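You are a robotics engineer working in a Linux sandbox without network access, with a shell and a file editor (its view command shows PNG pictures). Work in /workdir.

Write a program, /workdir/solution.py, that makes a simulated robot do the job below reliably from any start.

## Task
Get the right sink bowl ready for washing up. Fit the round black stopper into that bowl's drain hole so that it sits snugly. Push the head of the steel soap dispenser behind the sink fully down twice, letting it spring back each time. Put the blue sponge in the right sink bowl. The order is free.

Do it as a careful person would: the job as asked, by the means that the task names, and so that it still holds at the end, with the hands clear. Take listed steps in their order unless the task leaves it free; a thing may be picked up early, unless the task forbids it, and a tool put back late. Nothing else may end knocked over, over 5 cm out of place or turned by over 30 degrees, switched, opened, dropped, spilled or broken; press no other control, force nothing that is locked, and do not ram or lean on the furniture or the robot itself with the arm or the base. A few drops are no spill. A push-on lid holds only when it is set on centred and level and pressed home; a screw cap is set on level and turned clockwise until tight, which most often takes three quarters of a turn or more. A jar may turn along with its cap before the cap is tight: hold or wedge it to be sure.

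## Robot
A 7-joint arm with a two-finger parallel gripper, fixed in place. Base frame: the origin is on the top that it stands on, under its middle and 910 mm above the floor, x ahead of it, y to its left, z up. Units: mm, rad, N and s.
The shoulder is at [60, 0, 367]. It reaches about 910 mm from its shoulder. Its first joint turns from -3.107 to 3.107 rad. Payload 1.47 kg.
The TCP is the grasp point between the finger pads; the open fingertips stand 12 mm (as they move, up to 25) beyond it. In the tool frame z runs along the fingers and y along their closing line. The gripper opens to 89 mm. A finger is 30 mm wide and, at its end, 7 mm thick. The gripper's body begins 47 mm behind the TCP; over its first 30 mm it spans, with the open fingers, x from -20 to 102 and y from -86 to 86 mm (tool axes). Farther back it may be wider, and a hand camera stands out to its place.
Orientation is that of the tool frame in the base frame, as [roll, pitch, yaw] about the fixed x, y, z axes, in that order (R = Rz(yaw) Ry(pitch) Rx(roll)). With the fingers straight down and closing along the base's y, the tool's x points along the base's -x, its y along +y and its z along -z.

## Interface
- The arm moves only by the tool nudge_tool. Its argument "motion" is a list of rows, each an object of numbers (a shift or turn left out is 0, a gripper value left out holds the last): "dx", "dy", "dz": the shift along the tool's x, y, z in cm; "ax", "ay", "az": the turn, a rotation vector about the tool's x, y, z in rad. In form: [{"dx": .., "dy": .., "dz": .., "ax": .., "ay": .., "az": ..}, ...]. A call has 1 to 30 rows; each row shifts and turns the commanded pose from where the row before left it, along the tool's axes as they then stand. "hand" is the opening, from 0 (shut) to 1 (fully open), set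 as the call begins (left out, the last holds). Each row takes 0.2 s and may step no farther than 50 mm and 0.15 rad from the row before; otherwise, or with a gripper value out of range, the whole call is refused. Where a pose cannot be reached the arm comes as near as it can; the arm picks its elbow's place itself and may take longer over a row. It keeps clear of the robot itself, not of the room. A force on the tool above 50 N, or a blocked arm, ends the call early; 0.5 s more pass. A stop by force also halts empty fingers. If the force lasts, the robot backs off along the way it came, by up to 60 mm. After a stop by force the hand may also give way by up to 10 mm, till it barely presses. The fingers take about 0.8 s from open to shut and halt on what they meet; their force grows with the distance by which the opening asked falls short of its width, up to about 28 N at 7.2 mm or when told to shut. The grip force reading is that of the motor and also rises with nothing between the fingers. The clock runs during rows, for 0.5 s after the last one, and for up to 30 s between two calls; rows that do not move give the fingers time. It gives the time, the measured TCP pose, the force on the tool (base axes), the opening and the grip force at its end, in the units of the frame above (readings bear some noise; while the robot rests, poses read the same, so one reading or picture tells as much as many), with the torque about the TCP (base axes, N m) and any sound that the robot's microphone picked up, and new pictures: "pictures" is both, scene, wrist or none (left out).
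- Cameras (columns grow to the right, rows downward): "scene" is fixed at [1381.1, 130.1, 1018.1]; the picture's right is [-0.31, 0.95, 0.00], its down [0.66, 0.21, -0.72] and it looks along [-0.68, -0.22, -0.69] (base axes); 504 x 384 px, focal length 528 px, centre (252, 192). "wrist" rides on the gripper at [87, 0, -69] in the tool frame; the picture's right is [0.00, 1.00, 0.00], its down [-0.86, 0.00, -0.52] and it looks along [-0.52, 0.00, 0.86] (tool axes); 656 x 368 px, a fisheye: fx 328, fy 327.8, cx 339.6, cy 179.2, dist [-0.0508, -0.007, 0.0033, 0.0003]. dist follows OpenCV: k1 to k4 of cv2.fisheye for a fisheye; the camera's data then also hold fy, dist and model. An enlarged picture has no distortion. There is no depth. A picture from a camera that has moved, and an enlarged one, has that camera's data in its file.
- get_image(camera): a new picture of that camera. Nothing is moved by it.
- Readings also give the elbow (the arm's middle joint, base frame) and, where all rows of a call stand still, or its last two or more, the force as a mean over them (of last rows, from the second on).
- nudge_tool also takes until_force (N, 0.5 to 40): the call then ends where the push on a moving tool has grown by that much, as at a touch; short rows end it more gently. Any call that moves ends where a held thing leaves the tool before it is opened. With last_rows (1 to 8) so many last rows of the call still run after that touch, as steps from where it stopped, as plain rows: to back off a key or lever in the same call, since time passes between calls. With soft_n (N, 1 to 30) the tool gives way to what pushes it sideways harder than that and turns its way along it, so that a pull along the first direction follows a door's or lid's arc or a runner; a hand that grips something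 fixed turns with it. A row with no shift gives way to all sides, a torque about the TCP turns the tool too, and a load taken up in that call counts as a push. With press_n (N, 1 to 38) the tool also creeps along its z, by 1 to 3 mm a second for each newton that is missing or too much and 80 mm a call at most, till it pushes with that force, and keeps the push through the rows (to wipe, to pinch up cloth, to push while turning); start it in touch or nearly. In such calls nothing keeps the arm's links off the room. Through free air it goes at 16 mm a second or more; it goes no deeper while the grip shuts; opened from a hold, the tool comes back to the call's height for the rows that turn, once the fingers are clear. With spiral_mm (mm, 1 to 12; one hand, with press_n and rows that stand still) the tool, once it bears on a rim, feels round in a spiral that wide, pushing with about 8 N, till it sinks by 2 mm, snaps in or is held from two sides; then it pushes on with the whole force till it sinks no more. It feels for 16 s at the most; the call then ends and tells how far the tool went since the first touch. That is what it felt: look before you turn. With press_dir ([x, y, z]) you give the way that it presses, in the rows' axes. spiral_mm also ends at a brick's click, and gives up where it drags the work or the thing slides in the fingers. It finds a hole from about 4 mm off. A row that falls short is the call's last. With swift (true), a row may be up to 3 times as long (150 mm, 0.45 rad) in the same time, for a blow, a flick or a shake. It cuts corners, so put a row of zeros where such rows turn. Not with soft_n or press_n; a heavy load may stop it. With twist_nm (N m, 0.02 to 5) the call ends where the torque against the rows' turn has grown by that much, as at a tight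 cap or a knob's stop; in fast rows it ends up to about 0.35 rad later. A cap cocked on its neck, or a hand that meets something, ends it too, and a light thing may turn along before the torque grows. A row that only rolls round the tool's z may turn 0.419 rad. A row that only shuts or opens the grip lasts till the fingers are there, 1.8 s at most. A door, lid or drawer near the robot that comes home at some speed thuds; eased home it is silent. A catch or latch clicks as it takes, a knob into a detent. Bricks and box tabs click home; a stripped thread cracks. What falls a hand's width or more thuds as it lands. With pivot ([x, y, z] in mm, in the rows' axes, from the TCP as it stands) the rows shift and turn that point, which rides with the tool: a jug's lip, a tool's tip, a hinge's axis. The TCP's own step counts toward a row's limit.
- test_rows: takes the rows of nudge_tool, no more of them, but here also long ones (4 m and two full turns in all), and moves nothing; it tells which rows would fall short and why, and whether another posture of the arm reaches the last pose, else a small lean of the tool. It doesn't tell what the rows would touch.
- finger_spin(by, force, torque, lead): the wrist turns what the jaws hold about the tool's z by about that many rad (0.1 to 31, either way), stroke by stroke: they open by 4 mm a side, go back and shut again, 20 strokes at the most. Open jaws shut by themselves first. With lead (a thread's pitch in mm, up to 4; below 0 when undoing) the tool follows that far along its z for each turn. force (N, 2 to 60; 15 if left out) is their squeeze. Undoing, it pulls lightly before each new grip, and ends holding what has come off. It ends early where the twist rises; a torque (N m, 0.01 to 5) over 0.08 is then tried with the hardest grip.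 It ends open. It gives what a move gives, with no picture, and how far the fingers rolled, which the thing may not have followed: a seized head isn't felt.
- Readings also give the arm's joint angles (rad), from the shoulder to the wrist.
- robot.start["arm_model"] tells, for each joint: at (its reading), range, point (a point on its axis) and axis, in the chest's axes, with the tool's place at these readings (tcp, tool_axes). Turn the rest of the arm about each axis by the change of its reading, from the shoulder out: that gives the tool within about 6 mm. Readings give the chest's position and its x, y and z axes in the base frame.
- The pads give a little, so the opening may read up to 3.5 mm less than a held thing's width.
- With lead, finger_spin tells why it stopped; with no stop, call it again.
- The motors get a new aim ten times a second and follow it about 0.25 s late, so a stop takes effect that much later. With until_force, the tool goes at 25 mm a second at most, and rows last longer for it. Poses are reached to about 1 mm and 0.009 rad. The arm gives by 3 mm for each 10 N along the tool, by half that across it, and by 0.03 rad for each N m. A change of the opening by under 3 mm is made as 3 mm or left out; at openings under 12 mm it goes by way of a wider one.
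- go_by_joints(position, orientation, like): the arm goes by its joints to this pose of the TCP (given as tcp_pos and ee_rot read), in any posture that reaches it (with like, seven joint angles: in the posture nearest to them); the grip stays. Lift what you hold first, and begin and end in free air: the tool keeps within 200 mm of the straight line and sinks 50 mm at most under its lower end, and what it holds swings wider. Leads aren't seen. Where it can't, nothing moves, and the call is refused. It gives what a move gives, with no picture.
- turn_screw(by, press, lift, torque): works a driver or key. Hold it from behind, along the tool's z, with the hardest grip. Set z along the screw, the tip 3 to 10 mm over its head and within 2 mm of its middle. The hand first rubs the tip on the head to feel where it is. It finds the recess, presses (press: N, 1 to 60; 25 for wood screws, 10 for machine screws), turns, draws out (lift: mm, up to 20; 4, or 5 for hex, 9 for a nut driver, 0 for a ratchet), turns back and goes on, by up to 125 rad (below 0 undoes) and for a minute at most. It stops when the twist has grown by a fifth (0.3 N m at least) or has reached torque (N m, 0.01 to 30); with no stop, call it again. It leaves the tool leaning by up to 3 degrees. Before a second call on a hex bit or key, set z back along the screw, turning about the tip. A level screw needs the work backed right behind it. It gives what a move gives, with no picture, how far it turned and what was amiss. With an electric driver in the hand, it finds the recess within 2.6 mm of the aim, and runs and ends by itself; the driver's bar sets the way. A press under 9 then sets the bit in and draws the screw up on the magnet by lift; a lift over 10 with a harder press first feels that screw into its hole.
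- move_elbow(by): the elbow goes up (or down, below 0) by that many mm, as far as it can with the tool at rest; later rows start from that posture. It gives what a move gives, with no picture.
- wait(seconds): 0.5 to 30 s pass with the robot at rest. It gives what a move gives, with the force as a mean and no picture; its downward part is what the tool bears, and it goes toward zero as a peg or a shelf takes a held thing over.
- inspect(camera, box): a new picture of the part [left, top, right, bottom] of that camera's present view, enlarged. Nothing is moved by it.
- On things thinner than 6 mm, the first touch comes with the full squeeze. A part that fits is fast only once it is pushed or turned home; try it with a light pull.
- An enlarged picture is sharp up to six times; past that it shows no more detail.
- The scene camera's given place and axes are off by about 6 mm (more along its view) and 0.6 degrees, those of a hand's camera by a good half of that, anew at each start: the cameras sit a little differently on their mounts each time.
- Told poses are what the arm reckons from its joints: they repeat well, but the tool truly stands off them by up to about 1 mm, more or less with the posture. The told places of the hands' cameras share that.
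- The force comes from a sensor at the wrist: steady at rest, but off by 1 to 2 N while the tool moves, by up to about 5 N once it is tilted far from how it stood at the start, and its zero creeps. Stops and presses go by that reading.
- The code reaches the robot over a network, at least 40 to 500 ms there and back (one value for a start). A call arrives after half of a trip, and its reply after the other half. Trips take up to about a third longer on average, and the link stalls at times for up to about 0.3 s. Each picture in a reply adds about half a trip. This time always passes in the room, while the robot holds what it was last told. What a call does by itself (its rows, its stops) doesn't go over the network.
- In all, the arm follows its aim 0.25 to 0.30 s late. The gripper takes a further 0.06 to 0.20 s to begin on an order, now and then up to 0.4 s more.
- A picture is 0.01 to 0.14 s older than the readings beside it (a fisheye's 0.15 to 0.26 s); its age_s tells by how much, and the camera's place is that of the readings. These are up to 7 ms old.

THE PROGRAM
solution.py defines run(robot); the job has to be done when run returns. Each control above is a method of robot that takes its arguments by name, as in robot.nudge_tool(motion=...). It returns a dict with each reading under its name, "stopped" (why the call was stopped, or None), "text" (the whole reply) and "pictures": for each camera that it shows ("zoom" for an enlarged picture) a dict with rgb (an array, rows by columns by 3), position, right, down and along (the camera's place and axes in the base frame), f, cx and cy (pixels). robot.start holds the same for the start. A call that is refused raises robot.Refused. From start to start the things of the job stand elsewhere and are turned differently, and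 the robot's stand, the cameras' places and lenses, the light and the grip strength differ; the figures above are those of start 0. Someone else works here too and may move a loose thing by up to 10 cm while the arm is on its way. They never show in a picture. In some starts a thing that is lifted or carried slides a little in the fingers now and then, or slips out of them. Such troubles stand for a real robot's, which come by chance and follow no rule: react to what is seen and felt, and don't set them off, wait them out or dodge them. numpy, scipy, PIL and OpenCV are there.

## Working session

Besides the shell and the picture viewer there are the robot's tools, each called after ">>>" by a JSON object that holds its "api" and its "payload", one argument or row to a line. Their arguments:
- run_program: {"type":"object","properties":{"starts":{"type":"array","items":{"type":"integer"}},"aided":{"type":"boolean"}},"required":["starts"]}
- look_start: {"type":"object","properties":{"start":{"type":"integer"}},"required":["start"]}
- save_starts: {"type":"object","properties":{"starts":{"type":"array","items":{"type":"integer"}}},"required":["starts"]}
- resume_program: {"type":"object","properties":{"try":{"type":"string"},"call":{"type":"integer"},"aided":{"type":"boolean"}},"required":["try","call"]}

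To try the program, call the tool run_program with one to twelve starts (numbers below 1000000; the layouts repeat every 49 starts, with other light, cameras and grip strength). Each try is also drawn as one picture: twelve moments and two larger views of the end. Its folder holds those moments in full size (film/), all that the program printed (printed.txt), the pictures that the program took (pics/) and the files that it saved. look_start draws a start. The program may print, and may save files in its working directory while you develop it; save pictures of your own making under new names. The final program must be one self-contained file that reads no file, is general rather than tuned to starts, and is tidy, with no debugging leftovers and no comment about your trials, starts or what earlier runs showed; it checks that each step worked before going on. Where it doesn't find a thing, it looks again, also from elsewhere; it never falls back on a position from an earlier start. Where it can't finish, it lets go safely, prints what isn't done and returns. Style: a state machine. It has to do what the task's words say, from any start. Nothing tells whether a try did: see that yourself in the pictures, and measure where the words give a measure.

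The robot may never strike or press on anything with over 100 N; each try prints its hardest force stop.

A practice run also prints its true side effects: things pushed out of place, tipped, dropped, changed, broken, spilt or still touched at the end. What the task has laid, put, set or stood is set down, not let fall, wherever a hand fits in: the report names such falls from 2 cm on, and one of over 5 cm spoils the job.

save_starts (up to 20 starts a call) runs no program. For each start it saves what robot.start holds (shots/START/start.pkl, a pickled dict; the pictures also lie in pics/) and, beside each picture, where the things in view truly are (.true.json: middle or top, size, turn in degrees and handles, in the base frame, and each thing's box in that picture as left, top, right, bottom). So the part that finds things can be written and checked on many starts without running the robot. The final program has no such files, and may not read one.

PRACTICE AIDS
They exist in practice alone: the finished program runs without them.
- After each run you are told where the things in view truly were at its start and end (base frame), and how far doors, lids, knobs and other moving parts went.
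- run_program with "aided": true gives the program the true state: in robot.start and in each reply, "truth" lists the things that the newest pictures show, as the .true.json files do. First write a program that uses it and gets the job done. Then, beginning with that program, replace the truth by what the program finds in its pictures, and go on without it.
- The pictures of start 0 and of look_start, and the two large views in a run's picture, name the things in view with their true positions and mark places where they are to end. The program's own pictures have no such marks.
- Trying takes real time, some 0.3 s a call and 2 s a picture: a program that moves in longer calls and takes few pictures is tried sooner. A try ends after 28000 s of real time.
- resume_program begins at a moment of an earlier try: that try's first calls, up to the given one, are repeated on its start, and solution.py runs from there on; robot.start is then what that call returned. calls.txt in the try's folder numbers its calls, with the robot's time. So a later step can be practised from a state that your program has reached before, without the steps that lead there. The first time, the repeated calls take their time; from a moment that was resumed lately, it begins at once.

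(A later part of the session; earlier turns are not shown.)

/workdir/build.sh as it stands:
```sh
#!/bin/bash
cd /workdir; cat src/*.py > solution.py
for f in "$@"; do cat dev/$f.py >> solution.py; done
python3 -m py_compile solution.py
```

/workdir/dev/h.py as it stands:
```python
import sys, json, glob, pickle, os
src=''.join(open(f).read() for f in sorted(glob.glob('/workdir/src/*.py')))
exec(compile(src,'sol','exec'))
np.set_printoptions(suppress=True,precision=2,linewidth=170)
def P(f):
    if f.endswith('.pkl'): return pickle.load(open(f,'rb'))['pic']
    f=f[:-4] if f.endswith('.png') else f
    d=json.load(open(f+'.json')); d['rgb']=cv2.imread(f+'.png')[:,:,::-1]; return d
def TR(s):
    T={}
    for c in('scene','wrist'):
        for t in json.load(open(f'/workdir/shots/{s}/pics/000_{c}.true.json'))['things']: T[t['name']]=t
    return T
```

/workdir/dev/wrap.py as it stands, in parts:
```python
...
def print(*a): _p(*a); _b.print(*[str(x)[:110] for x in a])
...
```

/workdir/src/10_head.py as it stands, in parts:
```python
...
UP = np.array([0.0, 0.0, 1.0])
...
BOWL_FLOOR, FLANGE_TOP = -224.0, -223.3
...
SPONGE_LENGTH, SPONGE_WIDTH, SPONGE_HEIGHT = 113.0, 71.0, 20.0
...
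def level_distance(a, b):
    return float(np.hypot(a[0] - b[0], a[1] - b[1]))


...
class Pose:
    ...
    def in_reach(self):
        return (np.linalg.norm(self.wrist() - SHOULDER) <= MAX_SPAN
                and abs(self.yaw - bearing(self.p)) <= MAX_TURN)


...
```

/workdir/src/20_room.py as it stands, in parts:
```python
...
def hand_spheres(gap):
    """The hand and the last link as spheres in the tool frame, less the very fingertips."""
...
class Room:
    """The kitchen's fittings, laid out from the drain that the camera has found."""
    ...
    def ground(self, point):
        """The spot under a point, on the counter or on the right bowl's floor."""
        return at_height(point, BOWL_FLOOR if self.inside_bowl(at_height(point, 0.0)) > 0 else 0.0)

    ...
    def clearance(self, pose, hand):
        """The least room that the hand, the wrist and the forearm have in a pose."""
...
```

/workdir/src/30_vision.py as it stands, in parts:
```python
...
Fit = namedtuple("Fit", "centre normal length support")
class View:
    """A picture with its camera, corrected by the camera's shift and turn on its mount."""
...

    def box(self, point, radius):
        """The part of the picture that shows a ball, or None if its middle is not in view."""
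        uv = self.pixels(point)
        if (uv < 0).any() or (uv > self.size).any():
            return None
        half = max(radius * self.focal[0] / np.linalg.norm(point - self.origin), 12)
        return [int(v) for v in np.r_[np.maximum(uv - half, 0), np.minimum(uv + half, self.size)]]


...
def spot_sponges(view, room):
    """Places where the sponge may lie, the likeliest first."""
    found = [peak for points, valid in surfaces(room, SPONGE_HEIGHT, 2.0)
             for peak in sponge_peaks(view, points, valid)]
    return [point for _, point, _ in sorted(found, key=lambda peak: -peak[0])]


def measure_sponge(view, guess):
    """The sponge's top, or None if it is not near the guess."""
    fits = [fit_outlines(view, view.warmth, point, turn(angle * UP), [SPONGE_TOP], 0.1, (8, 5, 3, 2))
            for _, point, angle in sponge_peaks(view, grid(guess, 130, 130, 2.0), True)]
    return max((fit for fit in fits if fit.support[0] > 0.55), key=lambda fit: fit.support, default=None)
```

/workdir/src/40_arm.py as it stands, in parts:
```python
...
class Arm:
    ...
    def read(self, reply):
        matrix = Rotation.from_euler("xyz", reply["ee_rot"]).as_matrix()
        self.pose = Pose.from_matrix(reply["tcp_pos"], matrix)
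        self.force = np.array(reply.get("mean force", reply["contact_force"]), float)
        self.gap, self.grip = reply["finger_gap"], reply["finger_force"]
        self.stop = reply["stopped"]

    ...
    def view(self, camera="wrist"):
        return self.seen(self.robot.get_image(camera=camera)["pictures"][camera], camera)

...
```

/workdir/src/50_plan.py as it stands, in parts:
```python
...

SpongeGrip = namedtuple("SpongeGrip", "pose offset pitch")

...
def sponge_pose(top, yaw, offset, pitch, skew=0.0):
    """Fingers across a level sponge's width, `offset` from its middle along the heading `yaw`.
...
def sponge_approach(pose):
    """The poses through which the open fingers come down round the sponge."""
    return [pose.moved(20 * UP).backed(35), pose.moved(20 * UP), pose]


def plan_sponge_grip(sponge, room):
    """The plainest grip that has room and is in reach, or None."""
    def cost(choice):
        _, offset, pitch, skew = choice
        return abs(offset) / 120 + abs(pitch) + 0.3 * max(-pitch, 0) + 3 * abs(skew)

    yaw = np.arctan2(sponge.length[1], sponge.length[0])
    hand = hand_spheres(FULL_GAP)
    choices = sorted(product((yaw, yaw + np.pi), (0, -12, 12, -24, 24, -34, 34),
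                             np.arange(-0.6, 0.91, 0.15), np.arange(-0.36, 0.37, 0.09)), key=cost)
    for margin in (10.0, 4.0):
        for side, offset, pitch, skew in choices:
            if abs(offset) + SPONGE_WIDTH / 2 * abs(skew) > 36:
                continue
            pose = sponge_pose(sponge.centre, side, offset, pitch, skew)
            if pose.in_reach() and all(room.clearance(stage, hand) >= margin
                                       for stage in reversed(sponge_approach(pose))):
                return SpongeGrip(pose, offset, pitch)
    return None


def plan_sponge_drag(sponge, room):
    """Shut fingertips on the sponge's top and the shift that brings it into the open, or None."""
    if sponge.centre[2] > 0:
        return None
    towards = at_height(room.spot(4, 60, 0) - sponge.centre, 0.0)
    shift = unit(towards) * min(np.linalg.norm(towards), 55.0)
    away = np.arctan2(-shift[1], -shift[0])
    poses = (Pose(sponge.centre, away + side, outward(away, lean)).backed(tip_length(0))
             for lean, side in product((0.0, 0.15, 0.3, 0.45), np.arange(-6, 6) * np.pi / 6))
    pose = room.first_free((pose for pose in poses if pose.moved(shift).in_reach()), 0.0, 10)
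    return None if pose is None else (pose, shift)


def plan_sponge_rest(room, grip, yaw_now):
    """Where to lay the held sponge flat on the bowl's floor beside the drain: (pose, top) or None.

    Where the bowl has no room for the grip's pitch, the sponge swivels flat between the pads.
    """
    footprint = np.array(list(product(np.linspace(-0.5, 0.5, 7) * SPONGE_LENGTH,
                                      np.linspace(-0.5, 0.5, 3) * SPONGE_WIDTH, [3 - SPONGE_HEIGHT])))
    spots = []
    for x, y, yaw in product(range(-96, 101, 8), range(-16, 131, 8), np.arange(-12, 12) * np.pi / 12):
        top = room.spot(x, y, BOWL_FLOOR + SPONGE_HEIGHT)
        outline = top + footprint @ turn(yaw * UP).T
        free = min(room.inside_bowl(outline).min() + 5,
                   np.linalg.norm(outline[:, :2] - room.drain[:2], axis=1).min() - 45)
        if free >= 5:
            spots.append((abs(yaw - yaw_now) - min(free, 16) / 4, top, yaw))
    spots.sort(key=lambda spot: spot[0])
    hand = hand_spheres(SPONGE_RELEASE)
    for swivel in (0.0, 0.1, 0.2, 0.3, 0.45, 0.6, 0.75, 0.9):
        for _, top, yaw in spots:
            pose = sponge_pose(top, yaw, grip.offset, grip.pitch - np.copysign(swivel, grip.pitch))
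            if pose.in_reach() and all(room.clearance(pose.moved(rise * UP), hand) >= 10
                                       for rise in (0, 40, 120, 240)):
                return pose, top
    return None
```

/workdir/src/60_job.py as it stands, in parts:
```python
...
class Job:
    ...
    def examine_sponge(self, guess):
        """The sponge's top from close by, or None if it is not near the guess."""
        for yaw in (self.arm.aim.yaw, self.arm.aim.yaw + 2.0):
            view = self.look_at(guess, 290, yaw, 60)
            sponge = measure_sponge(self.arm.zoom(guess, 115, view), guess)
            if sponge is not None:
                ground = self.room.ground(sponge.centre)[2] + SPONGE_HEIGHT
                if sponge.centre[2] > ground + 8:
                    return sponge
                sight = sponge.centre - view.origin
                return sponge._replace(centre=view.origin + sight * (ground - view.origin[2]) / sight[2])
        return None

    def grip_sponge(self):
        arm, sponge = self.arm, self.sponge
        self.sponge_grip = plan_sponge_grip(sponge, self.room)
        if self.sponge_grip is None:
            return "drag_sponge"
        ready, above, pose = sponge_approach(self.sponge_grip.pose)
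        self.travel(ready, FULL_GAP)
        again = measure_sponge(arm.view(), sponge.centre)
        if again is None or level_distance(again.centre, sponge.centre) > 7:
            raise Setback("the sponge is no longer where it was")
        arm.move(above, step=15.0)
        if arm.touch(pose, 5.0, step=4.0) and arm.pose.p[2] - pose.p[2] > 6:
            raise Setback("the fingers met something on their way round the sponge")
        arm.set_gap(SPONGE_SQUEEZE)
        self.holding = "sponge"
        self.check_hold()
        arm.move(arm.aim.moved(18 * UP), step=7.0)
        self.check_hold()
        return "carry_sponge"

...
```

```bash
cd /workdir && python3 - <<'EOF'
p=open('src/50_plan.py').read()
p=p.replace('"pose offset pitch")','"pose offset pitch skew")')
a=p.index("    choices = sorted(product((yaw, yaw + np.pi), (0, -12"); b=p.index("def plan_sponge_drag")
p=p[:a]+'''    choices = sorted(product((yaw, yaw + np.pi), (0, -10, 10, -20, 20, -28, 28),
                             np.arange(-0.6, 1.06, 0.15), np.arange(-0.45, 0.46, 0.09)), key=cost)
    for margin in (6.0, 2.0):
        for side, offset, pitch, skew in choices:
            pose = sponge_pose(sponge.centre, side, offset, pitch, skew)
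            if pose.in_reach() and all(room.clearance(stage, hand) >= margin
                                       for stage in reversed(sponge_approach(pose))):
                return SpongeGrip(pose, offset, pitch, skew)
    return None


'''+p[b:]
p=p.replace('''            pose = sponge_pose(top, yaw, grip.offset, grip.pitch - np.copysign(swivel, grip.pitch))
''','''            pitch = grip.pitch - np.copysign(swivel, grip.pitch)
            pose = sponge_pose(top, yaw, grip.offset, pitch, grip.skew)
''')
open('src/50_plan.py','w').write(p)
EOF
cat > /tmp/a.py <<'EOF'
exec(open('/workdir/dev/h.py').read())
import time
for Dx in (521,571,621,671):
    room=Room([Dx,-201.5,-223.3]); room.pump=np.array([Dx-2,-426,94.])
    t=time.time(); g=plan_sponge_grip(Fit(np.array([Dx+110,-390,20.]),UP,np.array([0,1.,0]),[1]),room); t1=time.time()-t
    print(Dx,g and (g.pose.p,round(g.pose.yaw,2),g.offset,round(g.pitch,2),round(g.skew,2),room.clearance(g.pose,hand_spheres(88.8))),t1)
    t=time.time(); r=plan_sponge_rest(room,g,g.pose.yaw); print('   ',r[0].p,r[0].yaw,np.linalg.norm(r[0].lean),r[1],time.time()-t)
for f in ['012_start41/pics/154_zoom','012_start41/pics/119_zoom','012_start41/pics/123_zoom','012_start41/pics/143_wrist','012_start41/pics/153_wrist','012_start41/pics/151_wrist','012_start41/pics/106_wrist','011_start0/pics/105_zoom','011_start0/pics/107_wrist','011_start0/pics/102_wrist']:
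    v=View(P('/workdir/runs/'+f)); room=Room([521 if '41' in f else 571,-201.5,-223.3]); t=time.time()
    s=spot_sponges(v,room); print(f,*s,round(time.time()-t,1)); 
    if s: print('    ',*(measure_sponge(v,s[0]) or [None]))
EOF
python3 /tmp/a.py; ./build.sh wrap
```

```text
521 (array([ 631.  , -358.16,   28.98]), np.float64(-1.57), -28, np.float64(0.45), np.float64(0.0), 7.600000000000023) 0.08267688751220703
    [ 500.57 -113.58 -195.02] -2.6179938779914944 0.4500000000000003 [ 473.  -129.5 -204. ] 0.4317028522491455
571 (array([ 681.  , -358.16,   28.98]), np.float64(-1.57), -28, np.float64(0.45), np.float64(0.0), 7.600000000000023) 0.04769539833068848
    [ 550.57 -113.58 -195.02] -2.6179938779914944 0.4500000000000003 [ 523.  -129.5 -204. ] 0.43219852447509766
621 (array([ 730.59, -375.51,   28.85]), np.float64(-1.48), -10, np.float64(0.75), np.float64(0.09), 7.970413811726189) 0.09821820259094238
    [ 605.38 -111.68 -194.79] 1.6607963267948964 0.55 [ 605.   -97.5 -204. ] 0.7472941875457764
671 (array([ 778.93, -365.7 ,   27.87]), np.float64(-1.12), -20, np.float64(0.9), np.float64(0.45), 16.41802514471752) 0.2903909683227539
    [ 712.78 -113.18 -195.02] 0.7117993877991495 0.45000000000000023 [ 735.  -105.5 -204. ] 0.979461669921875
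012_start41/pics/154_zoom [ 611.   -64.5 -204. ] 0.9
     [ 609.54  -67.63 -194.71] [-0.08 -0.11  0.99] [-0.91  0.42 -0.03] [0.9166666666666666]
012_start41/pics/119_zoom [ 607.   -74.5 -204. ] 0.8
     [ 605.53  -81.94 -187.82] [-0.13 -0.02  0.99] [-0.79  0.6  -0.09] [0.8020833333333334]
012_start41/pics/123_zoom [ 603.   -76.5 -204. ] 0.8
     [ 603.45  -74.17 -197.52] [-0.   -0.03  1.  ] [-0.82  0.57  0.01] [0.875]
012_start41/pics/143_wrist [ 599.   -82.5 -204. ] [ 581.   -56.5 -204. ] 0.8
     [ 601.23  -85.97 -194.78] [-0.04 -0.02  1.  ] [-0.97  0.24 -0.03] [0.71875]
012_start41/pics/153_wrist [ 611.   -64.5 -204. ] [ 597.   -40.5 -204. ] 0.8
     [ 610.4   -69.18 -192.51] [-0.06 -0.21  0.98] [-0.92  0.4   0.02] [0.7604166666666666]
012_start41/pics/151_wrist [ 611.   -62.5 -204. ] [ 645.   -74.5 -204. ] 0.8
     [ 615.18  -66.3  -187.66] [-0.09 -0.08  0.99] [-0.91  0.42 -0.04] [0.8229166666666666]
012_start41/pics/106_wrist [ 631.  -389.5   20. ] [ 543.  -244.5 -204. ] [ 643.  -224.5 -204. ] [ 653.  -367.5   20. ] 0.8
     [ 632.65 -392.13   24.49] [ 0.01 -0.02  1.  ] [0.01 1.   0.02] [0.8125]
011_start0/pics/105_zoom [ 679.  -391.5   20. ] [ 681.  -419.5   20. ] [ 693.  -264.5 -204. ] [ 671.  -286.5 -204. ] 0.9
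     [ 679.2  -393.18   23.71] [-0.02 -0.03  1.  ] [-0.    1.    0.03] [0.9375]
011_start0/pics/107_wrist [ 679.  -389.5   20. ] [ 591.  -256.5 -204. ] [ 689.  -236.5 -204. ] [ 659.  -369.5   20. ] 0.9
     [ 681.02 -393.42   23.23] [ 0.05 -0.03  1.  ] [0.   1.   0.03] [0.7708333333333334]
011_start0/pics/102_wrist [ 679.  -391.5   20. ] 0.9
     [ 676.07 -392.24   33.3 ] [0.06 0.04 1.  ] [-0.    1.   -0.04] [0.7395833333333334]
```

```bash
cd /workdir && python3 - <<'EOF'
v=open('src/30_vision.py').read()
v=v.replace('''    def box(self, point, radius):''','''    def onto(self, point, z):
        """Where the line of sight through a point comes to a height."""
        sight = point - self.origin
        return self.origin + sight * (z - self.origin[2]) / sight[2]

    def box(self, point, radius):''')
open('src/30_vision.py','w').write(v)
j=open('src/60_job.py').read()
j=j.replace('''                ground = self.room.ground(sponge.centre)[2] + SPONGE_HEIGHT
                if sponge.centre[2] > ground + 8:
                    return sponge
                sight = sponge.centre - view.origin
                return sponge._replace(centre=view.origin + sight * (ground - view.origin[2]) / sight[2])
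''','''                flat = SPONGE_HEIGHT + (0.0 if sponge.centre[2] > -20 else BOWL_FLOOR)
                height = max(flat, sponge.centre[2] - 5)
                return sponge._replace(centre=view.onto(sponge.centre, height))
''')
j=j.replace('''        again = measure_sponge(arm.view(), sponge.centre)
        if again is None or level_distance(again.centre, sponge.centre) > 7:
''','''        view = arm.view()
        again = measure_sponge(view, sponge.centre)
        if again is None or level_distance(view.onto(again.centre, sponge.centre[2]), sponge.centre) > 7:
''')
open('src/60_job.py','w').write(j)
EOF
./build.sh wrap
cat > dev/sum.py <<'EOF'
import sys,glob,re
# short summary of runs: states and true positions
for run in sorted(glob.glob('/workdir/runs/%s_*'%sys.argv[1])):
    L=open(run+'/log.txt').read().split('\n'); out=[]
    for l in L:
        if l.startswith('== '): out.append(l.split()[1].replace('stopper','St').replace('sponge','Sp').replace('pump','P'))
        elif l and not l.startswith(' '): out.append('<<'+l[:75]+'>>')
    print(run.split('/')[-1],' '.join(out).replace('find_P press_P check_P press_P check_P','PUMP').replace('find_St grip_St carry_St seat_St press_St check_St','STOPPER').replace('find_Sp grip_Sp carry_Sp check_Sp','SPONGE').replace('<<Done: the stopper is seated, the pump pressed twice, the sponge in the bowl>>','DONE'))
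EOF
```

```text
(no output)
```

>>> {"api": "run_program", "payload": {
  "starts": [7,3,41,9,1,2,4,5],
  "aided": true
}}

```text
start 7: the program ran to its end; ended at 444 s after 238 calls; force stops 0; side effects: none; picture: runs/013_start7/film.png
truly, at the start (base frame, mm): sink stopper middle [858.0, 77.0, 9.0], turned -158.0 degrees; disposer mouth top [671.0, -202.0, -238.0], turned 180.0 degrees; soap pump middle [685.0, -421.0, 81.0], slid to -0.0 (shut 0.0, open 14.0); scrub sponge middle [781.0, -392.0, 10.0]; right sink bowl top [677.0, -176.0, -224.0], turned 180.0 degrees
truly, at the end (base frame, mm): sink stopper middle [673.0, -203.0, -228.0], turned -109.0 degrees; disposer mouth top [671.0, -202.0, -238.0], turned 180.0 degrees; soap pump middle [685.0, -421.0, 81.0], slid to -0.0 (shut 0.0, open 14.0); scrub sponge middle [726.0, -119.0, -214.0]; right sink bowl top [677.0, -176.0, -224.0], turned 180.0 degrees; round trivet middle [376.0, -188.0, 3.0], turned 180.0 degrees; tap spout middle [873.0, -332.0, 315.0], turned to 0.0 degrees (shut -50.0, open 50.0); soap dish middle [542.0, -412.0, 10.0], turned 180.0 degrees; soap pump collar middle [669.0, -426.0, 49.0], turned to 0.0 degrees (shut 0.0, open 70.0); dirty mug middle [215.0, -200.0, 48.0], turned 35.0 degrees; disposer button middle [325.0, -380.0, 13.0], slid to -0.0 (shut 0.0, open 6.0)
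truly, parts that move: soap pump slides from 0 (shut) to 14 (open) mm: -0 at the start, -0 to 14 on the way, -0 at the end; tap spout turns from -50 (shut) to 50 (open) degrees: 0 at the start, 0 to 0 on the way, 0 at the end; tap lever turns from 0 (shut) to 30 (open) degrees: 0 at the start, 0 to 0 on the way, 0 at the end; soap pump collar turns from 0 (shut) to 70 (open) degrees: 0 at the start, 0 to 0 on the way, 0 at the end; tap heat knob turns from 0 (shut) to 60 (open) degrees: 0 at the start, 0 to 0 on the way, 0 at the end; disposer button slides from 0 (shut) to 6 (open) mm: -0 at the start, -0 to -0 on the way, -0 at the end; disposer plate turns from 0 (shut) to 360 (open) degrees: 0 at the start, 0 to 0 on the way, 0 at the end; right sink cupboard door turns from 0 (shut) to 100 (open) degrees: 0 at the start, 0 to 0 on the way, 0 at the end
carry_stopper: a move was cut short (stopped in row 6: the held thing left the tool; the commanded pose is now
carry_sponge: a move was cut short (stopped in row 8: the held thing left the tool; the commanded pose is now 
carry_sponge: the sponge is not between the fingers
grip_sponge: a move was cut short (stopped in row 4: the arm was blocked; the commanded pose is now the measur
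grip_sponge: the fingers met something on their way round the sponge
recover: a move was cut short (stopped in row 2: the arm was blocked (hand on something outside); the commande
grip_sponge: the fingers met something on their way round the sponge
recover: a move was cut short (stopped in row 3: the arm was blocked; the commanded pose is now the measured o
grip_sponge: the fingers met something on their way round the sponge
recover: a move was cut short (stopped in row 4: the arm was blocked; the commanded pose is now the measured o
grip_sponge: the fingers met something on their way round the sponge
recover: a move was cut short (stopped in row 3: the arm was blocked; the commanded pose is now the measured o
grip_sponge: a move was cut short (stopped in row 3: the arm was blocked; the commanded pose is now the measur
recover: a move was cut short (stopped in row 3: the arm was blocked; the commanded pose is now the measured o
Done: the stopper is seated, the pump pressed twice, the sponge in the bowl.

start 3: the program ran to its end; ended at 229 s after 138 calls; force stops 0; side effects: none; picture: runs/013_start3/film.png
truly, at the start (base frame, mm): sink stopper middle [811.0, 80.0, 9.0], turned 82.0 degrees; disposer mouth top [571.0, -202.0, -238.0], turned 180.0 degrees; soap pump middle [585.0, -421.0, 81.0], slid to -0.0 (shut 0.0, open 14.0); scrub sponge middle [681.0, -392.0, 10.0]; right sink bowl top [577.0, -176.0, -224.0], turned 180.0 degrees
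truly, at the end (base frame, mm): sink stopper middle [573.0, -202.0, -228.0], turned 77.0 degrees; disposer mouth top [571.0, -202.0, -238.0], turned 180.0 degrees; soap pump middle [585.0, -421.0, 81.0], slid to -0.0 (shut 0.0, open 14.0); scrub sponge middle [521.0, -131.0, -214.0]; right sink bowl top [577.0, -176.0, -224.0], turned 180.0 degrees; round trivet middle [276.0, -188.0, 3.0], turned 180.0 degrees; tap spout middle [773.0, -332.0, 315.0], turned to 0.0 degrees (shut -50.0, open 50.0); soap dish middle [442.0, -412.0, 10.0], turned 180.0 degrees; soap pump collar middle [569.0, -426.0, 49.0], turned to 0.1 degrees (shut 0.0, open 70.0); dirty mug middle [115.0, -200.0, 48.0], turned 35.0 degrees; disposer button middle [225.0, -380.0, 13.0], slid to -0.0 (shut 0.0, open 6.0)
truly, parts that move: soap pump slides from 0 (shut) to 14 (open) mm: -0 at the start, -0 to 14 on the way, -0 at the end; tap spout turns from -50 (shut) to 50 (open) degrees: 0 at the start, 0 to 0 on the way, 0 at the end; tap lever turns from 0 (shut) to 30 (open) degrees: 0 at the start, 0 to 0 on the way, 0 at the end; soap pump collar turns from 0 (shut) to 70 (open) degrees: 0 at the start, 0 to 0.2 on the way, 0.1 at the end; tap heat knob turns from 0 (shut) to 60 (open) degrees: 0 at the start, 0 to 0 on the way, 0 at the end; disposer button slides from 0 (shut) to 6 (open) mm: -0 at the start, -0 to -0 on the way, -0 at the end; disposer plate turns from 0 (shut) to 360 (open) degrees: 0 at the start, 0 to 0 on the way, 0 at the end; right sink cupboard door turns from 0 (shut) to 100 (open) degrees: 0 at the start, 0 to 0 on the way, 0 at the end
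Done: the stopper is seated, the pump pressed twice, the sponge in the bowl.

start 41: the program ran to its end; ended at 149 s after 100 calls; force stops 0; side effects: none; picture: runs/013_start41/film.png
truly, at the start (base frame, mm): sink stopper middle [316.0, 5.0, 9.0], turned 76.0 degrees; disposer mouth top [521.0, -202.0, -238.0], turned 180.0 degrees; soap pump middle [535.0, -421.0, 81.0], slid to -0.0 (shut 0.0, open 14.0); scrub sponge middle [631.0, -392.0, 10.0]; right sink bowl top [527.0, -176.0, -224.0], turned 180.0 degrees; tap spout middle [723.0, -332.0, 315.0], turned to 0.0 degrees (shut -50.0, open 50.0); round trivet middle [226.0, -188.0, 3.0], turned 180.0 degrees
truly, at the end (base frame, mm): sink stopper middle [523.0, -203.0, -228.0], turned 74.0 degrees; disposer mouth top [521.0, -202.0, -238.0], turned 180.0 degrees; soap pump middle [535.0, -421.0, 81.0], slid to -0.0 (shut 0.0, open 14.0); scrub sponge middle [470.0, -133.0, -214.0]; right sink bowl top [527.0, -176.0, -224.0], turned 180.0 degrees; round trivet middle [226.0, -188.0, 3.0], turned 180.0 degrees; tap spout middle [723.0, -332.0, 315.0], turned to 0.0 degrees (shut -50.0, open 50.0); soap dish middle [392.0, -412.0, 10.0], turned 180.0 degrees; soap pump collar middle [519.0, -426.0, 49.0], turned to 0.0 degrees (shut 0.0, open 70.0); dirty mug middle [65.0, -200.0, 48.0], turned 35.0 degrees; disposer button middle [175.0, -380.0, 13.0], slid to -0.0 (shut 0.0, open 6.0)
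truly, parts that move: soap pump slides from 0 (shut) to 14 (open) mm: -0 at the start, -0 to 14 on the way, -0 at the end; tap spout turns from -50 (shut) to 50 (open) degrees: 0 at the start, 0 to 0 on the way, 0 at the end; tap lever turns from 0 (shut) to 30 (open) degrees: 0 at the start, 0 to 0 on the way, 0 at the end; soap pump collar turns from 0 (shut) to 70 (open) degrees: 0 at the start, 0 to 0 on the way, 0 at the end; tap heat knob turns from 0 (shut) to 60 (open) degrees: 0 at the start, 0 to 0 on the way, 0 at the end; disposer plate turns from 0 (shut) to 360 (open) degrees: 0 at the start, 0 to 0 on the way, 0 at the end; disposer button slides from 0 (shut) to 6 (open) mm: -0 at the start, -0 to -0 on the way, -0 at the end; dishwasher program dial turns from 0 (shut) to 240 (open) degrees: 0 at the start, 0 to 0 on the way, 0 at the end
Done: the stopper is seated, the pump pressed twice, the sponge in the bowl.

start 9: the program ran to its end; ended at 174 s after 106 calls; force stops 0; side effects: none; picture: runs/013_start9/film.png
truly, at the start (base frame, mm): sink stopper middle [546.0, 55.0, 9.0], turned 45.0 degrees; disposer mouth top [621.0, -202.0, -238.0], turned 180.0 degrees; soap pump middle [635.0, -421.0, 81.0], slid to -0.0 (shut 0.0, open 14.0); scrub sponge middle [731.0, -392.0, 10.0]; right sink bowl top [627.0, -176.0, -224.0], turned 180.0 degrees; round trivet middle [326.0, -188.0, 3.0], turned 180.0 degrees
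truly, at the end (base frame, mm): sink stopper middle [621.0, -203.0, -228.0], turned 45.0 degrees; disposer mouth top [621.0, -202.0, -238.0], turned 180.0 degrees; soap pump middle [635.0, -421.0, 81.0], slid to -0.0 (shut 0.0, open 14.0); scrub sponge middle [686.0, -114.0, -214.0]; right sink bowl top [627.0, -176.0, -224.0], turned 180.0 degrees; round trivet middle [326.0, -188.0, 3.0], turned 180.0 degrees; tap spout middle [823.0, -332.0, 315.0], turned to 0.0 degrees (shut -50.0, open 50.0); soap dish middle [492.0, -412.0, 10.0], turned 180.0 degrees; soap pump collar middle [619.0, -426.0, 49.0], turned to 0.0 degrees (shut 0.0, open 70.0); dirty mug middle [165.0, -200.0, 48.0], turned 35.0 degrees; disposer button middle [275.0, -380.0, 13.0], slid to -0.0 (shut 0.0, open 6.0)
truly, parts that move: soap pump slides from 0 (shut) to 14 (open) mm: -0 at the start, -0 to 14 on the way, -0 at the end; tap spout turns from -50 (shut) to 50 (open) degrees: 0 at the start, 0 to 0 on the way, 0 at the end; tap lever turns from 0 (shut) to 30 (open) degrees: 0 at the start, 0 to 0 on the way, 0 at the end; soap pump collar turns from 0 (shut) to 70 (open) degrees: 0 at the start, 0 to 0.1 on the way, 0 at the end; tap heat knob turns from 0 (shut) to 60 (open) degrees: 0 at the start, 0 to 0 on the way, 0 at the end; disposer button slides from 0 (shut) to 6 (open) mm: -0 at the start, -0 to -0 on the way, -0 at the end; disposer plate turns from 0 (shut) to 360 (open) degrees: 0 at the start, 0 to 0 on the way, 0 at the end; right sink cupboard door turns from 0 (shut) to 100 (open) degrees: 0 at the start, 0 to 0 on the way, 0 at the end
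Done: the stopper is seated, the pump pressed twice, the sponge in the bowl.

start 1: the program ran to its end; ended at 213 s after 122 calls; force stops 0; side effects: none; picture: runs/013_start1/film.png
truly, at the start (base frame, mm): sink stopper middle [605.0, 80.0, 9.0], turned 102.0 degrees; disposer mouth top [571.0, -202.0, -238.0], turned -180.0 degrees; soap pump middle [585.0, -420.0, 81.0], slid to -0.0 (shut 0.0, open 14.0); scrub sponge middle [681.0, -392.0, 10.0]; right sink bowl top [577.0, -175.0, -224.0], turned -180.0 degrees; lid middle [165.0, -535.0, 202.0], turned -168.0 degrees; disposer button middle [225.0, -380.0, 13.0], slid to -0.0 (shut 0.0, open 6.0); dirty mug middle [115.0, -200.0, 48.0], turned 35.0 degrees; washing-up liquid middle [165.0, -535.0, 104.0], turned -168.0 degrees; round trivet middle [277.0, -188.0, 3.0], turned -180.0 degrees
truly, at the end (base frame, mm): sink stopper middle [571.0, -202.0, -228.0], turned 102.0 degrees; disposer mouth top [571.0, -202.0, -238.0], turned -180.0 degrees; soap pump middle [585.0, -420.0, 81.0], slid to -0.0 (shut 0.0, open 14.0); scrub sponge middle [523.0, -132.0, -214.0]; right sink bowl top [577.0, -175.0, -224.0], turned -180.0 degrees; round trivet middle [277.0, -188.0, 3.0], turned -180.0 degrees; tap spout middle [773.0, -332.0, 315.0], turned to 0.0 degrees (shut -50.0, open 50.0); soap dish middle [443.0, -412.0, 10.0], turned -180.0 degrees; soap pump collar middle [569.0, -426.0, 49.0], turned to 0.1 degrees (shut 0.0, open 70.0); dirty mug middle [115.0, -200.0, 48.0], turned 35.0 degrees; disposer button middle [225.0, -380.0, 13.0], slid to -0.0 (shut 0.0, open 6.0)
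truly, parts that move: soap pump slides from 0 (shut) to 14 (open) mm: -0 at the start, -0 to 14 on the way, -0 at the end; disposer button slides from 0 (shut) to 6 (open) mm: -0 at the start, -0 to -0 on the way, -0 at the end; tap spout turns from -50 (shut) to 50 (open) degrees: 0 at the start, 0 to 0 on the way, 0 at the end; tap lever turns from 0 (shut) to 30 (open) degrees: 0 at the start, 0 to 0 on the way, 0 at the end; soap pump collar turns from 0 (shut) to 70 (open) degrees: 0 at the start, 0 to 0.2 on the way, 0.1 at the end; tap heat knob turns from 0 (shut) to 60 (open) degrees: 0 at the start, 0 to 0 on the way, 0 at the end; disposer plate turns from 0 (shut) to 360 (open) degrees: 0 at the start, 0 to 0 on the way, 0 at the end
grip_stopper: the stopper is not between the fingers
Done: the stopper is seated, the pump pressed twice, the sponge in the bowl.

start 2: the program ran to its end; ended at 192 s after 108 calls; force stops 0; side effects: none; picture: runs/013_start2/film.png
truly, at the start (base frame, mm): sink stopper middle [740.0, 70.0, 9.0], turned -86.0 degrees; disposer mouth top [571.0, -202.0, -238.0], turned -180.0 degrees; soap pump middle [585.0, -420.0, 81.0], slid to -0.0 (shut 0.0, open 14.0); scrub sponge middle [681.0, -392.0, 10.0]; right sink bowl top [577.0, -175.0, -224.0], turned -180.0 degrees; lid middle [165.0, -535.0, 202.0], turned -168.0 degrees; disposer button middle [225.0, -380.0, 13.0], slid to -0.0 (shut 0.0, open 6.0); washing-up liquid middle [165.0, -535.0, 104.0], turned -168.0 degrees
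truly, at the end (base frame, mm): sink stopper middle [572.0, -203.0, -228.0], turned -86.0 degrees; disposer mouth top [571.0, -202.0, -238.0], turned -180.0 degrees; soap pump middle [585.0, -420.0, 81.0], slid to -0.0 (shut 0.0, open 14.0); scrub sponge middle [523.0, -132.0, -214.0]; right sink bowl top [577.0, -175.0, -224.0], turned -180.0 degrees; round trivet middle [277.0, -188.0, 3.0], turned -180.0 degrees; tap spout middle [773.0, -332.0, 315.0], turned to 0.0 degrees (shut -50.0, open 50.0); soap dish middle [443.0, -412.0, 10.0], turned -180.0 degrees; soap pump collar middle [569.0, -426.0, 49.0], turned to 0.2 degrees (shut 0.0, open 70.0); dirty mug middle [115.0, -200.0, 48.0], turned 35.0 degrees; disposer button middle [225.0, -380.0, 13.0], slid to -0.0 (shut 0.0, open 6.0)
truly, parts that move: soap pump slides from 0 (shut) to 14 (open) mm: -0 at the start, -0 to 14 on the way, -0 at the end; disposer button slides from 0 (shut) to 6 (open) mm: -0 at the start, -0 to -0 on the way, -0 at the end; tap spout turns from -50 (shut) to 50 (open) degrees: 0 at the start, 0 to 0 on the way, 0 at the end; tap lever turns from 0 (shut) to 30 (open) degrees: 0 at the start, 0 to 0 on the way, 0 at the end; soap pump collar turns from 0 (shut) to 70 (open) degrees: 0 at the start, 0 to 0.2 on the way, 0.2 at the end; tap heat knob turns from 0 (shut) to 60 (open) degrees: 0 at the start, 0 to 0 on the way, 0 at the end; disposer plate turns from 0 (shut) to 360 (open) degrees: 0 at the start, 0 to 0 on the way, 0 at the end; right sink cupboard door turns from 0 (shut) to 100 (open) degrees: 0 at the start, 0 to 0 on the way, 0 at the end
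Done: the stopper is seated, the pump pressed twice, the sponge in the bowl.

start 4: the program ran to its end; ended at 224 s after 122 calls; force stops 0; side effects: none; picture: runs/013_start4/film.png
truly, at the start (base frame, mm): sink stopper middle [562.0, 58.0, 9.0], turned -154.0 degrees; disposer mouth top [571.0, -202.0, -238.0], turned -180.0 degrees; soap pump middle [585.0, -420.0, 81.0], slid to -0.0 (shut 0.0, open 14.0); scrub sponge middle [681.0, -392.0, 10.0]; right sink bowl top [577.0, -175.0, -224.0], turned -180.0 degrees; lid middle [165.0, -535.0, 202.0], turned -168.0 degrees; disposer button middle [225.0, -380.0, 13.0], slid to -0.0 (shut 0.0, open 6.0); washing-up liquid middle [165.0, -535.0, 104.0], turned -168.0 degrees; dirty mug middle [115.0, -200.0, 48.0], turned 35.0 degrees; round trivet middle [277.0, -188.0, 3.0], turned -180.0 degrees; dirty mug middle [-10.0, -195.0, 48.0], turned 140.0 degrees; soap dish middle [443.0, -412.0, 10.0], turned -180.0 degrees
truly, at the end (base frame, mm): sink stopper middle [572.0, -202.0, -228.0], turned -155.0 degrees; disposer mouth top [571.0, -202.0, -238.0], turned -180.0 degrees; soap pump middle [585.0, -420.0, 81.0], slid to -0.0 (shut 0.0, open 14.0); scrub sponge middle [522.0, -131.0, -214.0]; right sink bowl top [577.0, -175.0, -224.0], turned -180.0 degrees; round trivet middle [277.0, -188.0, 3.0], turned -180.0 degrees; tap spout middle [773.0, -332.0, 315.0], turned to 0.0 degrees (shut -50.0, open 50.0); soap dish middle [443.0, -412.0, 10.0], turned -180.0 degrees; soap pump collar middle [569.0, -426.0, 49.0], turned to 0.0 degrees (shut 0.0, open 70.0); dirty mug middle [115.0, -200.0, 48.0], turned 35.0 degrees; disposer button middle [225.0, -380.0, 13.0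], slid to -0.0 (shut 0.0, open 6.0)
truly, parts that move: soap pump slides from 0 (shut) to 14 (open) mm: -0 at the start, -0 to 14 on the way, -0 at the end; disposer button slides from 0 (shut) to 6 (open) mm: -0 at the start, -0 to -0 on the way, -0 at the end; tap spout turns from -50 (shut) to 50 (open) degrees: 0 at the start, 0 to 0 on the way, 0 at the end; tap lever turns from 0 (shut) to 30 (open) degrees: 0 at the start, 0 to 0 on the way, 0 at the end; soap pump collar turns from 0 (shut) to 70 (open) degrees: 0 at the start, 0 to 0.1 on the way, 0 at the end; tap heat knob turns from 0 (shut) to 60 (open) degrees: 0 at the start, 0 to 0 on the way, 0 at the end; disposer plate turns from 0 (shut) to 360 (open) degrees: 0 at the start, 0 to 0 on the way, 0 at the end; right sink cupboard door turns from 0 (shut) to 100 (open) degrees: 0 at the start, 0 to 0 on the way, 0 at the end
Done: the stopper is seated, the pump pressed twice, the sponge in the bowl.

start 5: the program ran to its end; ended at 218 s after 119 calls; force stops 0; side effects: none; picture: runs/013_start5/film.png
truly, at the start (base frame, mm): sink stopper middle [578.0, 68.0, 9.0], turned -38.0 degrees; disposer mouth top [571.0, -202.0, -238.0], turned 180.0 degrees; soap pump middle [585.0, -421.0, 81.0], slid to -0.0 (shut 0.0, open 14.0); scrub sponge middle [681.0, -392.0, 10.0]; right sink bowl top [577.0, -176.0, -224.0], turned 180.0 degrees
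truly, at the end (base frame, mm): sink stopper middle [571.0, -203.0, -228.0], turned -38.0 degrees; disposer mouth top [571.0, -202.0, -238.0], turned 180.0 degrees; soap pump middle [585.0, -421.0, 81.0], slid to -0.0 (shut 0.0, open 14.0); scrub sponge middle [522.0, -133.0, -214.0]; right sink bowl top [577.0, -176.0, -224.0], turned 180.0 degrees; round trivet middle [276.0, -188.0, 3.0], turned 180.0 degrees; tap spout middle [773.0, -332.0, 315.0], turned to 0.0 degrees (shut -50.0, open 50.0); soap dish middle [442.0, -412.0, 10.0], turned 180.0 degrees; soap pump collar middle [569.0, -426.0, 49.0], turned to 0.0 degrees (shut 0.0, open 70.0); dirty mug middle [115.0, -200.0, 48.0], turned 35.0 degrees; disposer button middle [225.0, -380.0, 13.0], slid to -0.0 (shut 0.0, open 6.0)
truly, parts that move: soap pump slides from 0 (shut) to 14 (open) mm: -0 at the start, -0 to 14 on the way, -0 at the end; tap spout turns from -50 (shut) to 50 (open) degrees: 0 at the start, 0 to 0 on the way, 0 at the end; tap lever turns from 0 (shut) to 30 (open) degrees: 0 at the start, 0 to 0 on the way, 0 at the end; soap pump collar turns from 0 (shut) to 70 (open) degrees: 0 at the start, 0 to 0.1 on the way, 0 at the end; tap heat knob turns from 0 (shut) to 60 (open) degrees: 0 at the start, 0 to 0 on the way, 0 at the end; disposer button slides from 0 (shut) to 6 (open) mm: -0 at the start, -0 to -0 on the way, -0 at the end; disposer plate turns from 0 (shut) to 360 (open) degrees: 0 at the start, 0 to 0 on the way, 0 at the end; right sink cupboard door turns from 0 (shut) to 100 (open) degrees: 0 at the start, 0 to 0 on the way, 0 at the end
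Done: the stopper is seated, the pump pressed twice, the sponge in the bowl.
```

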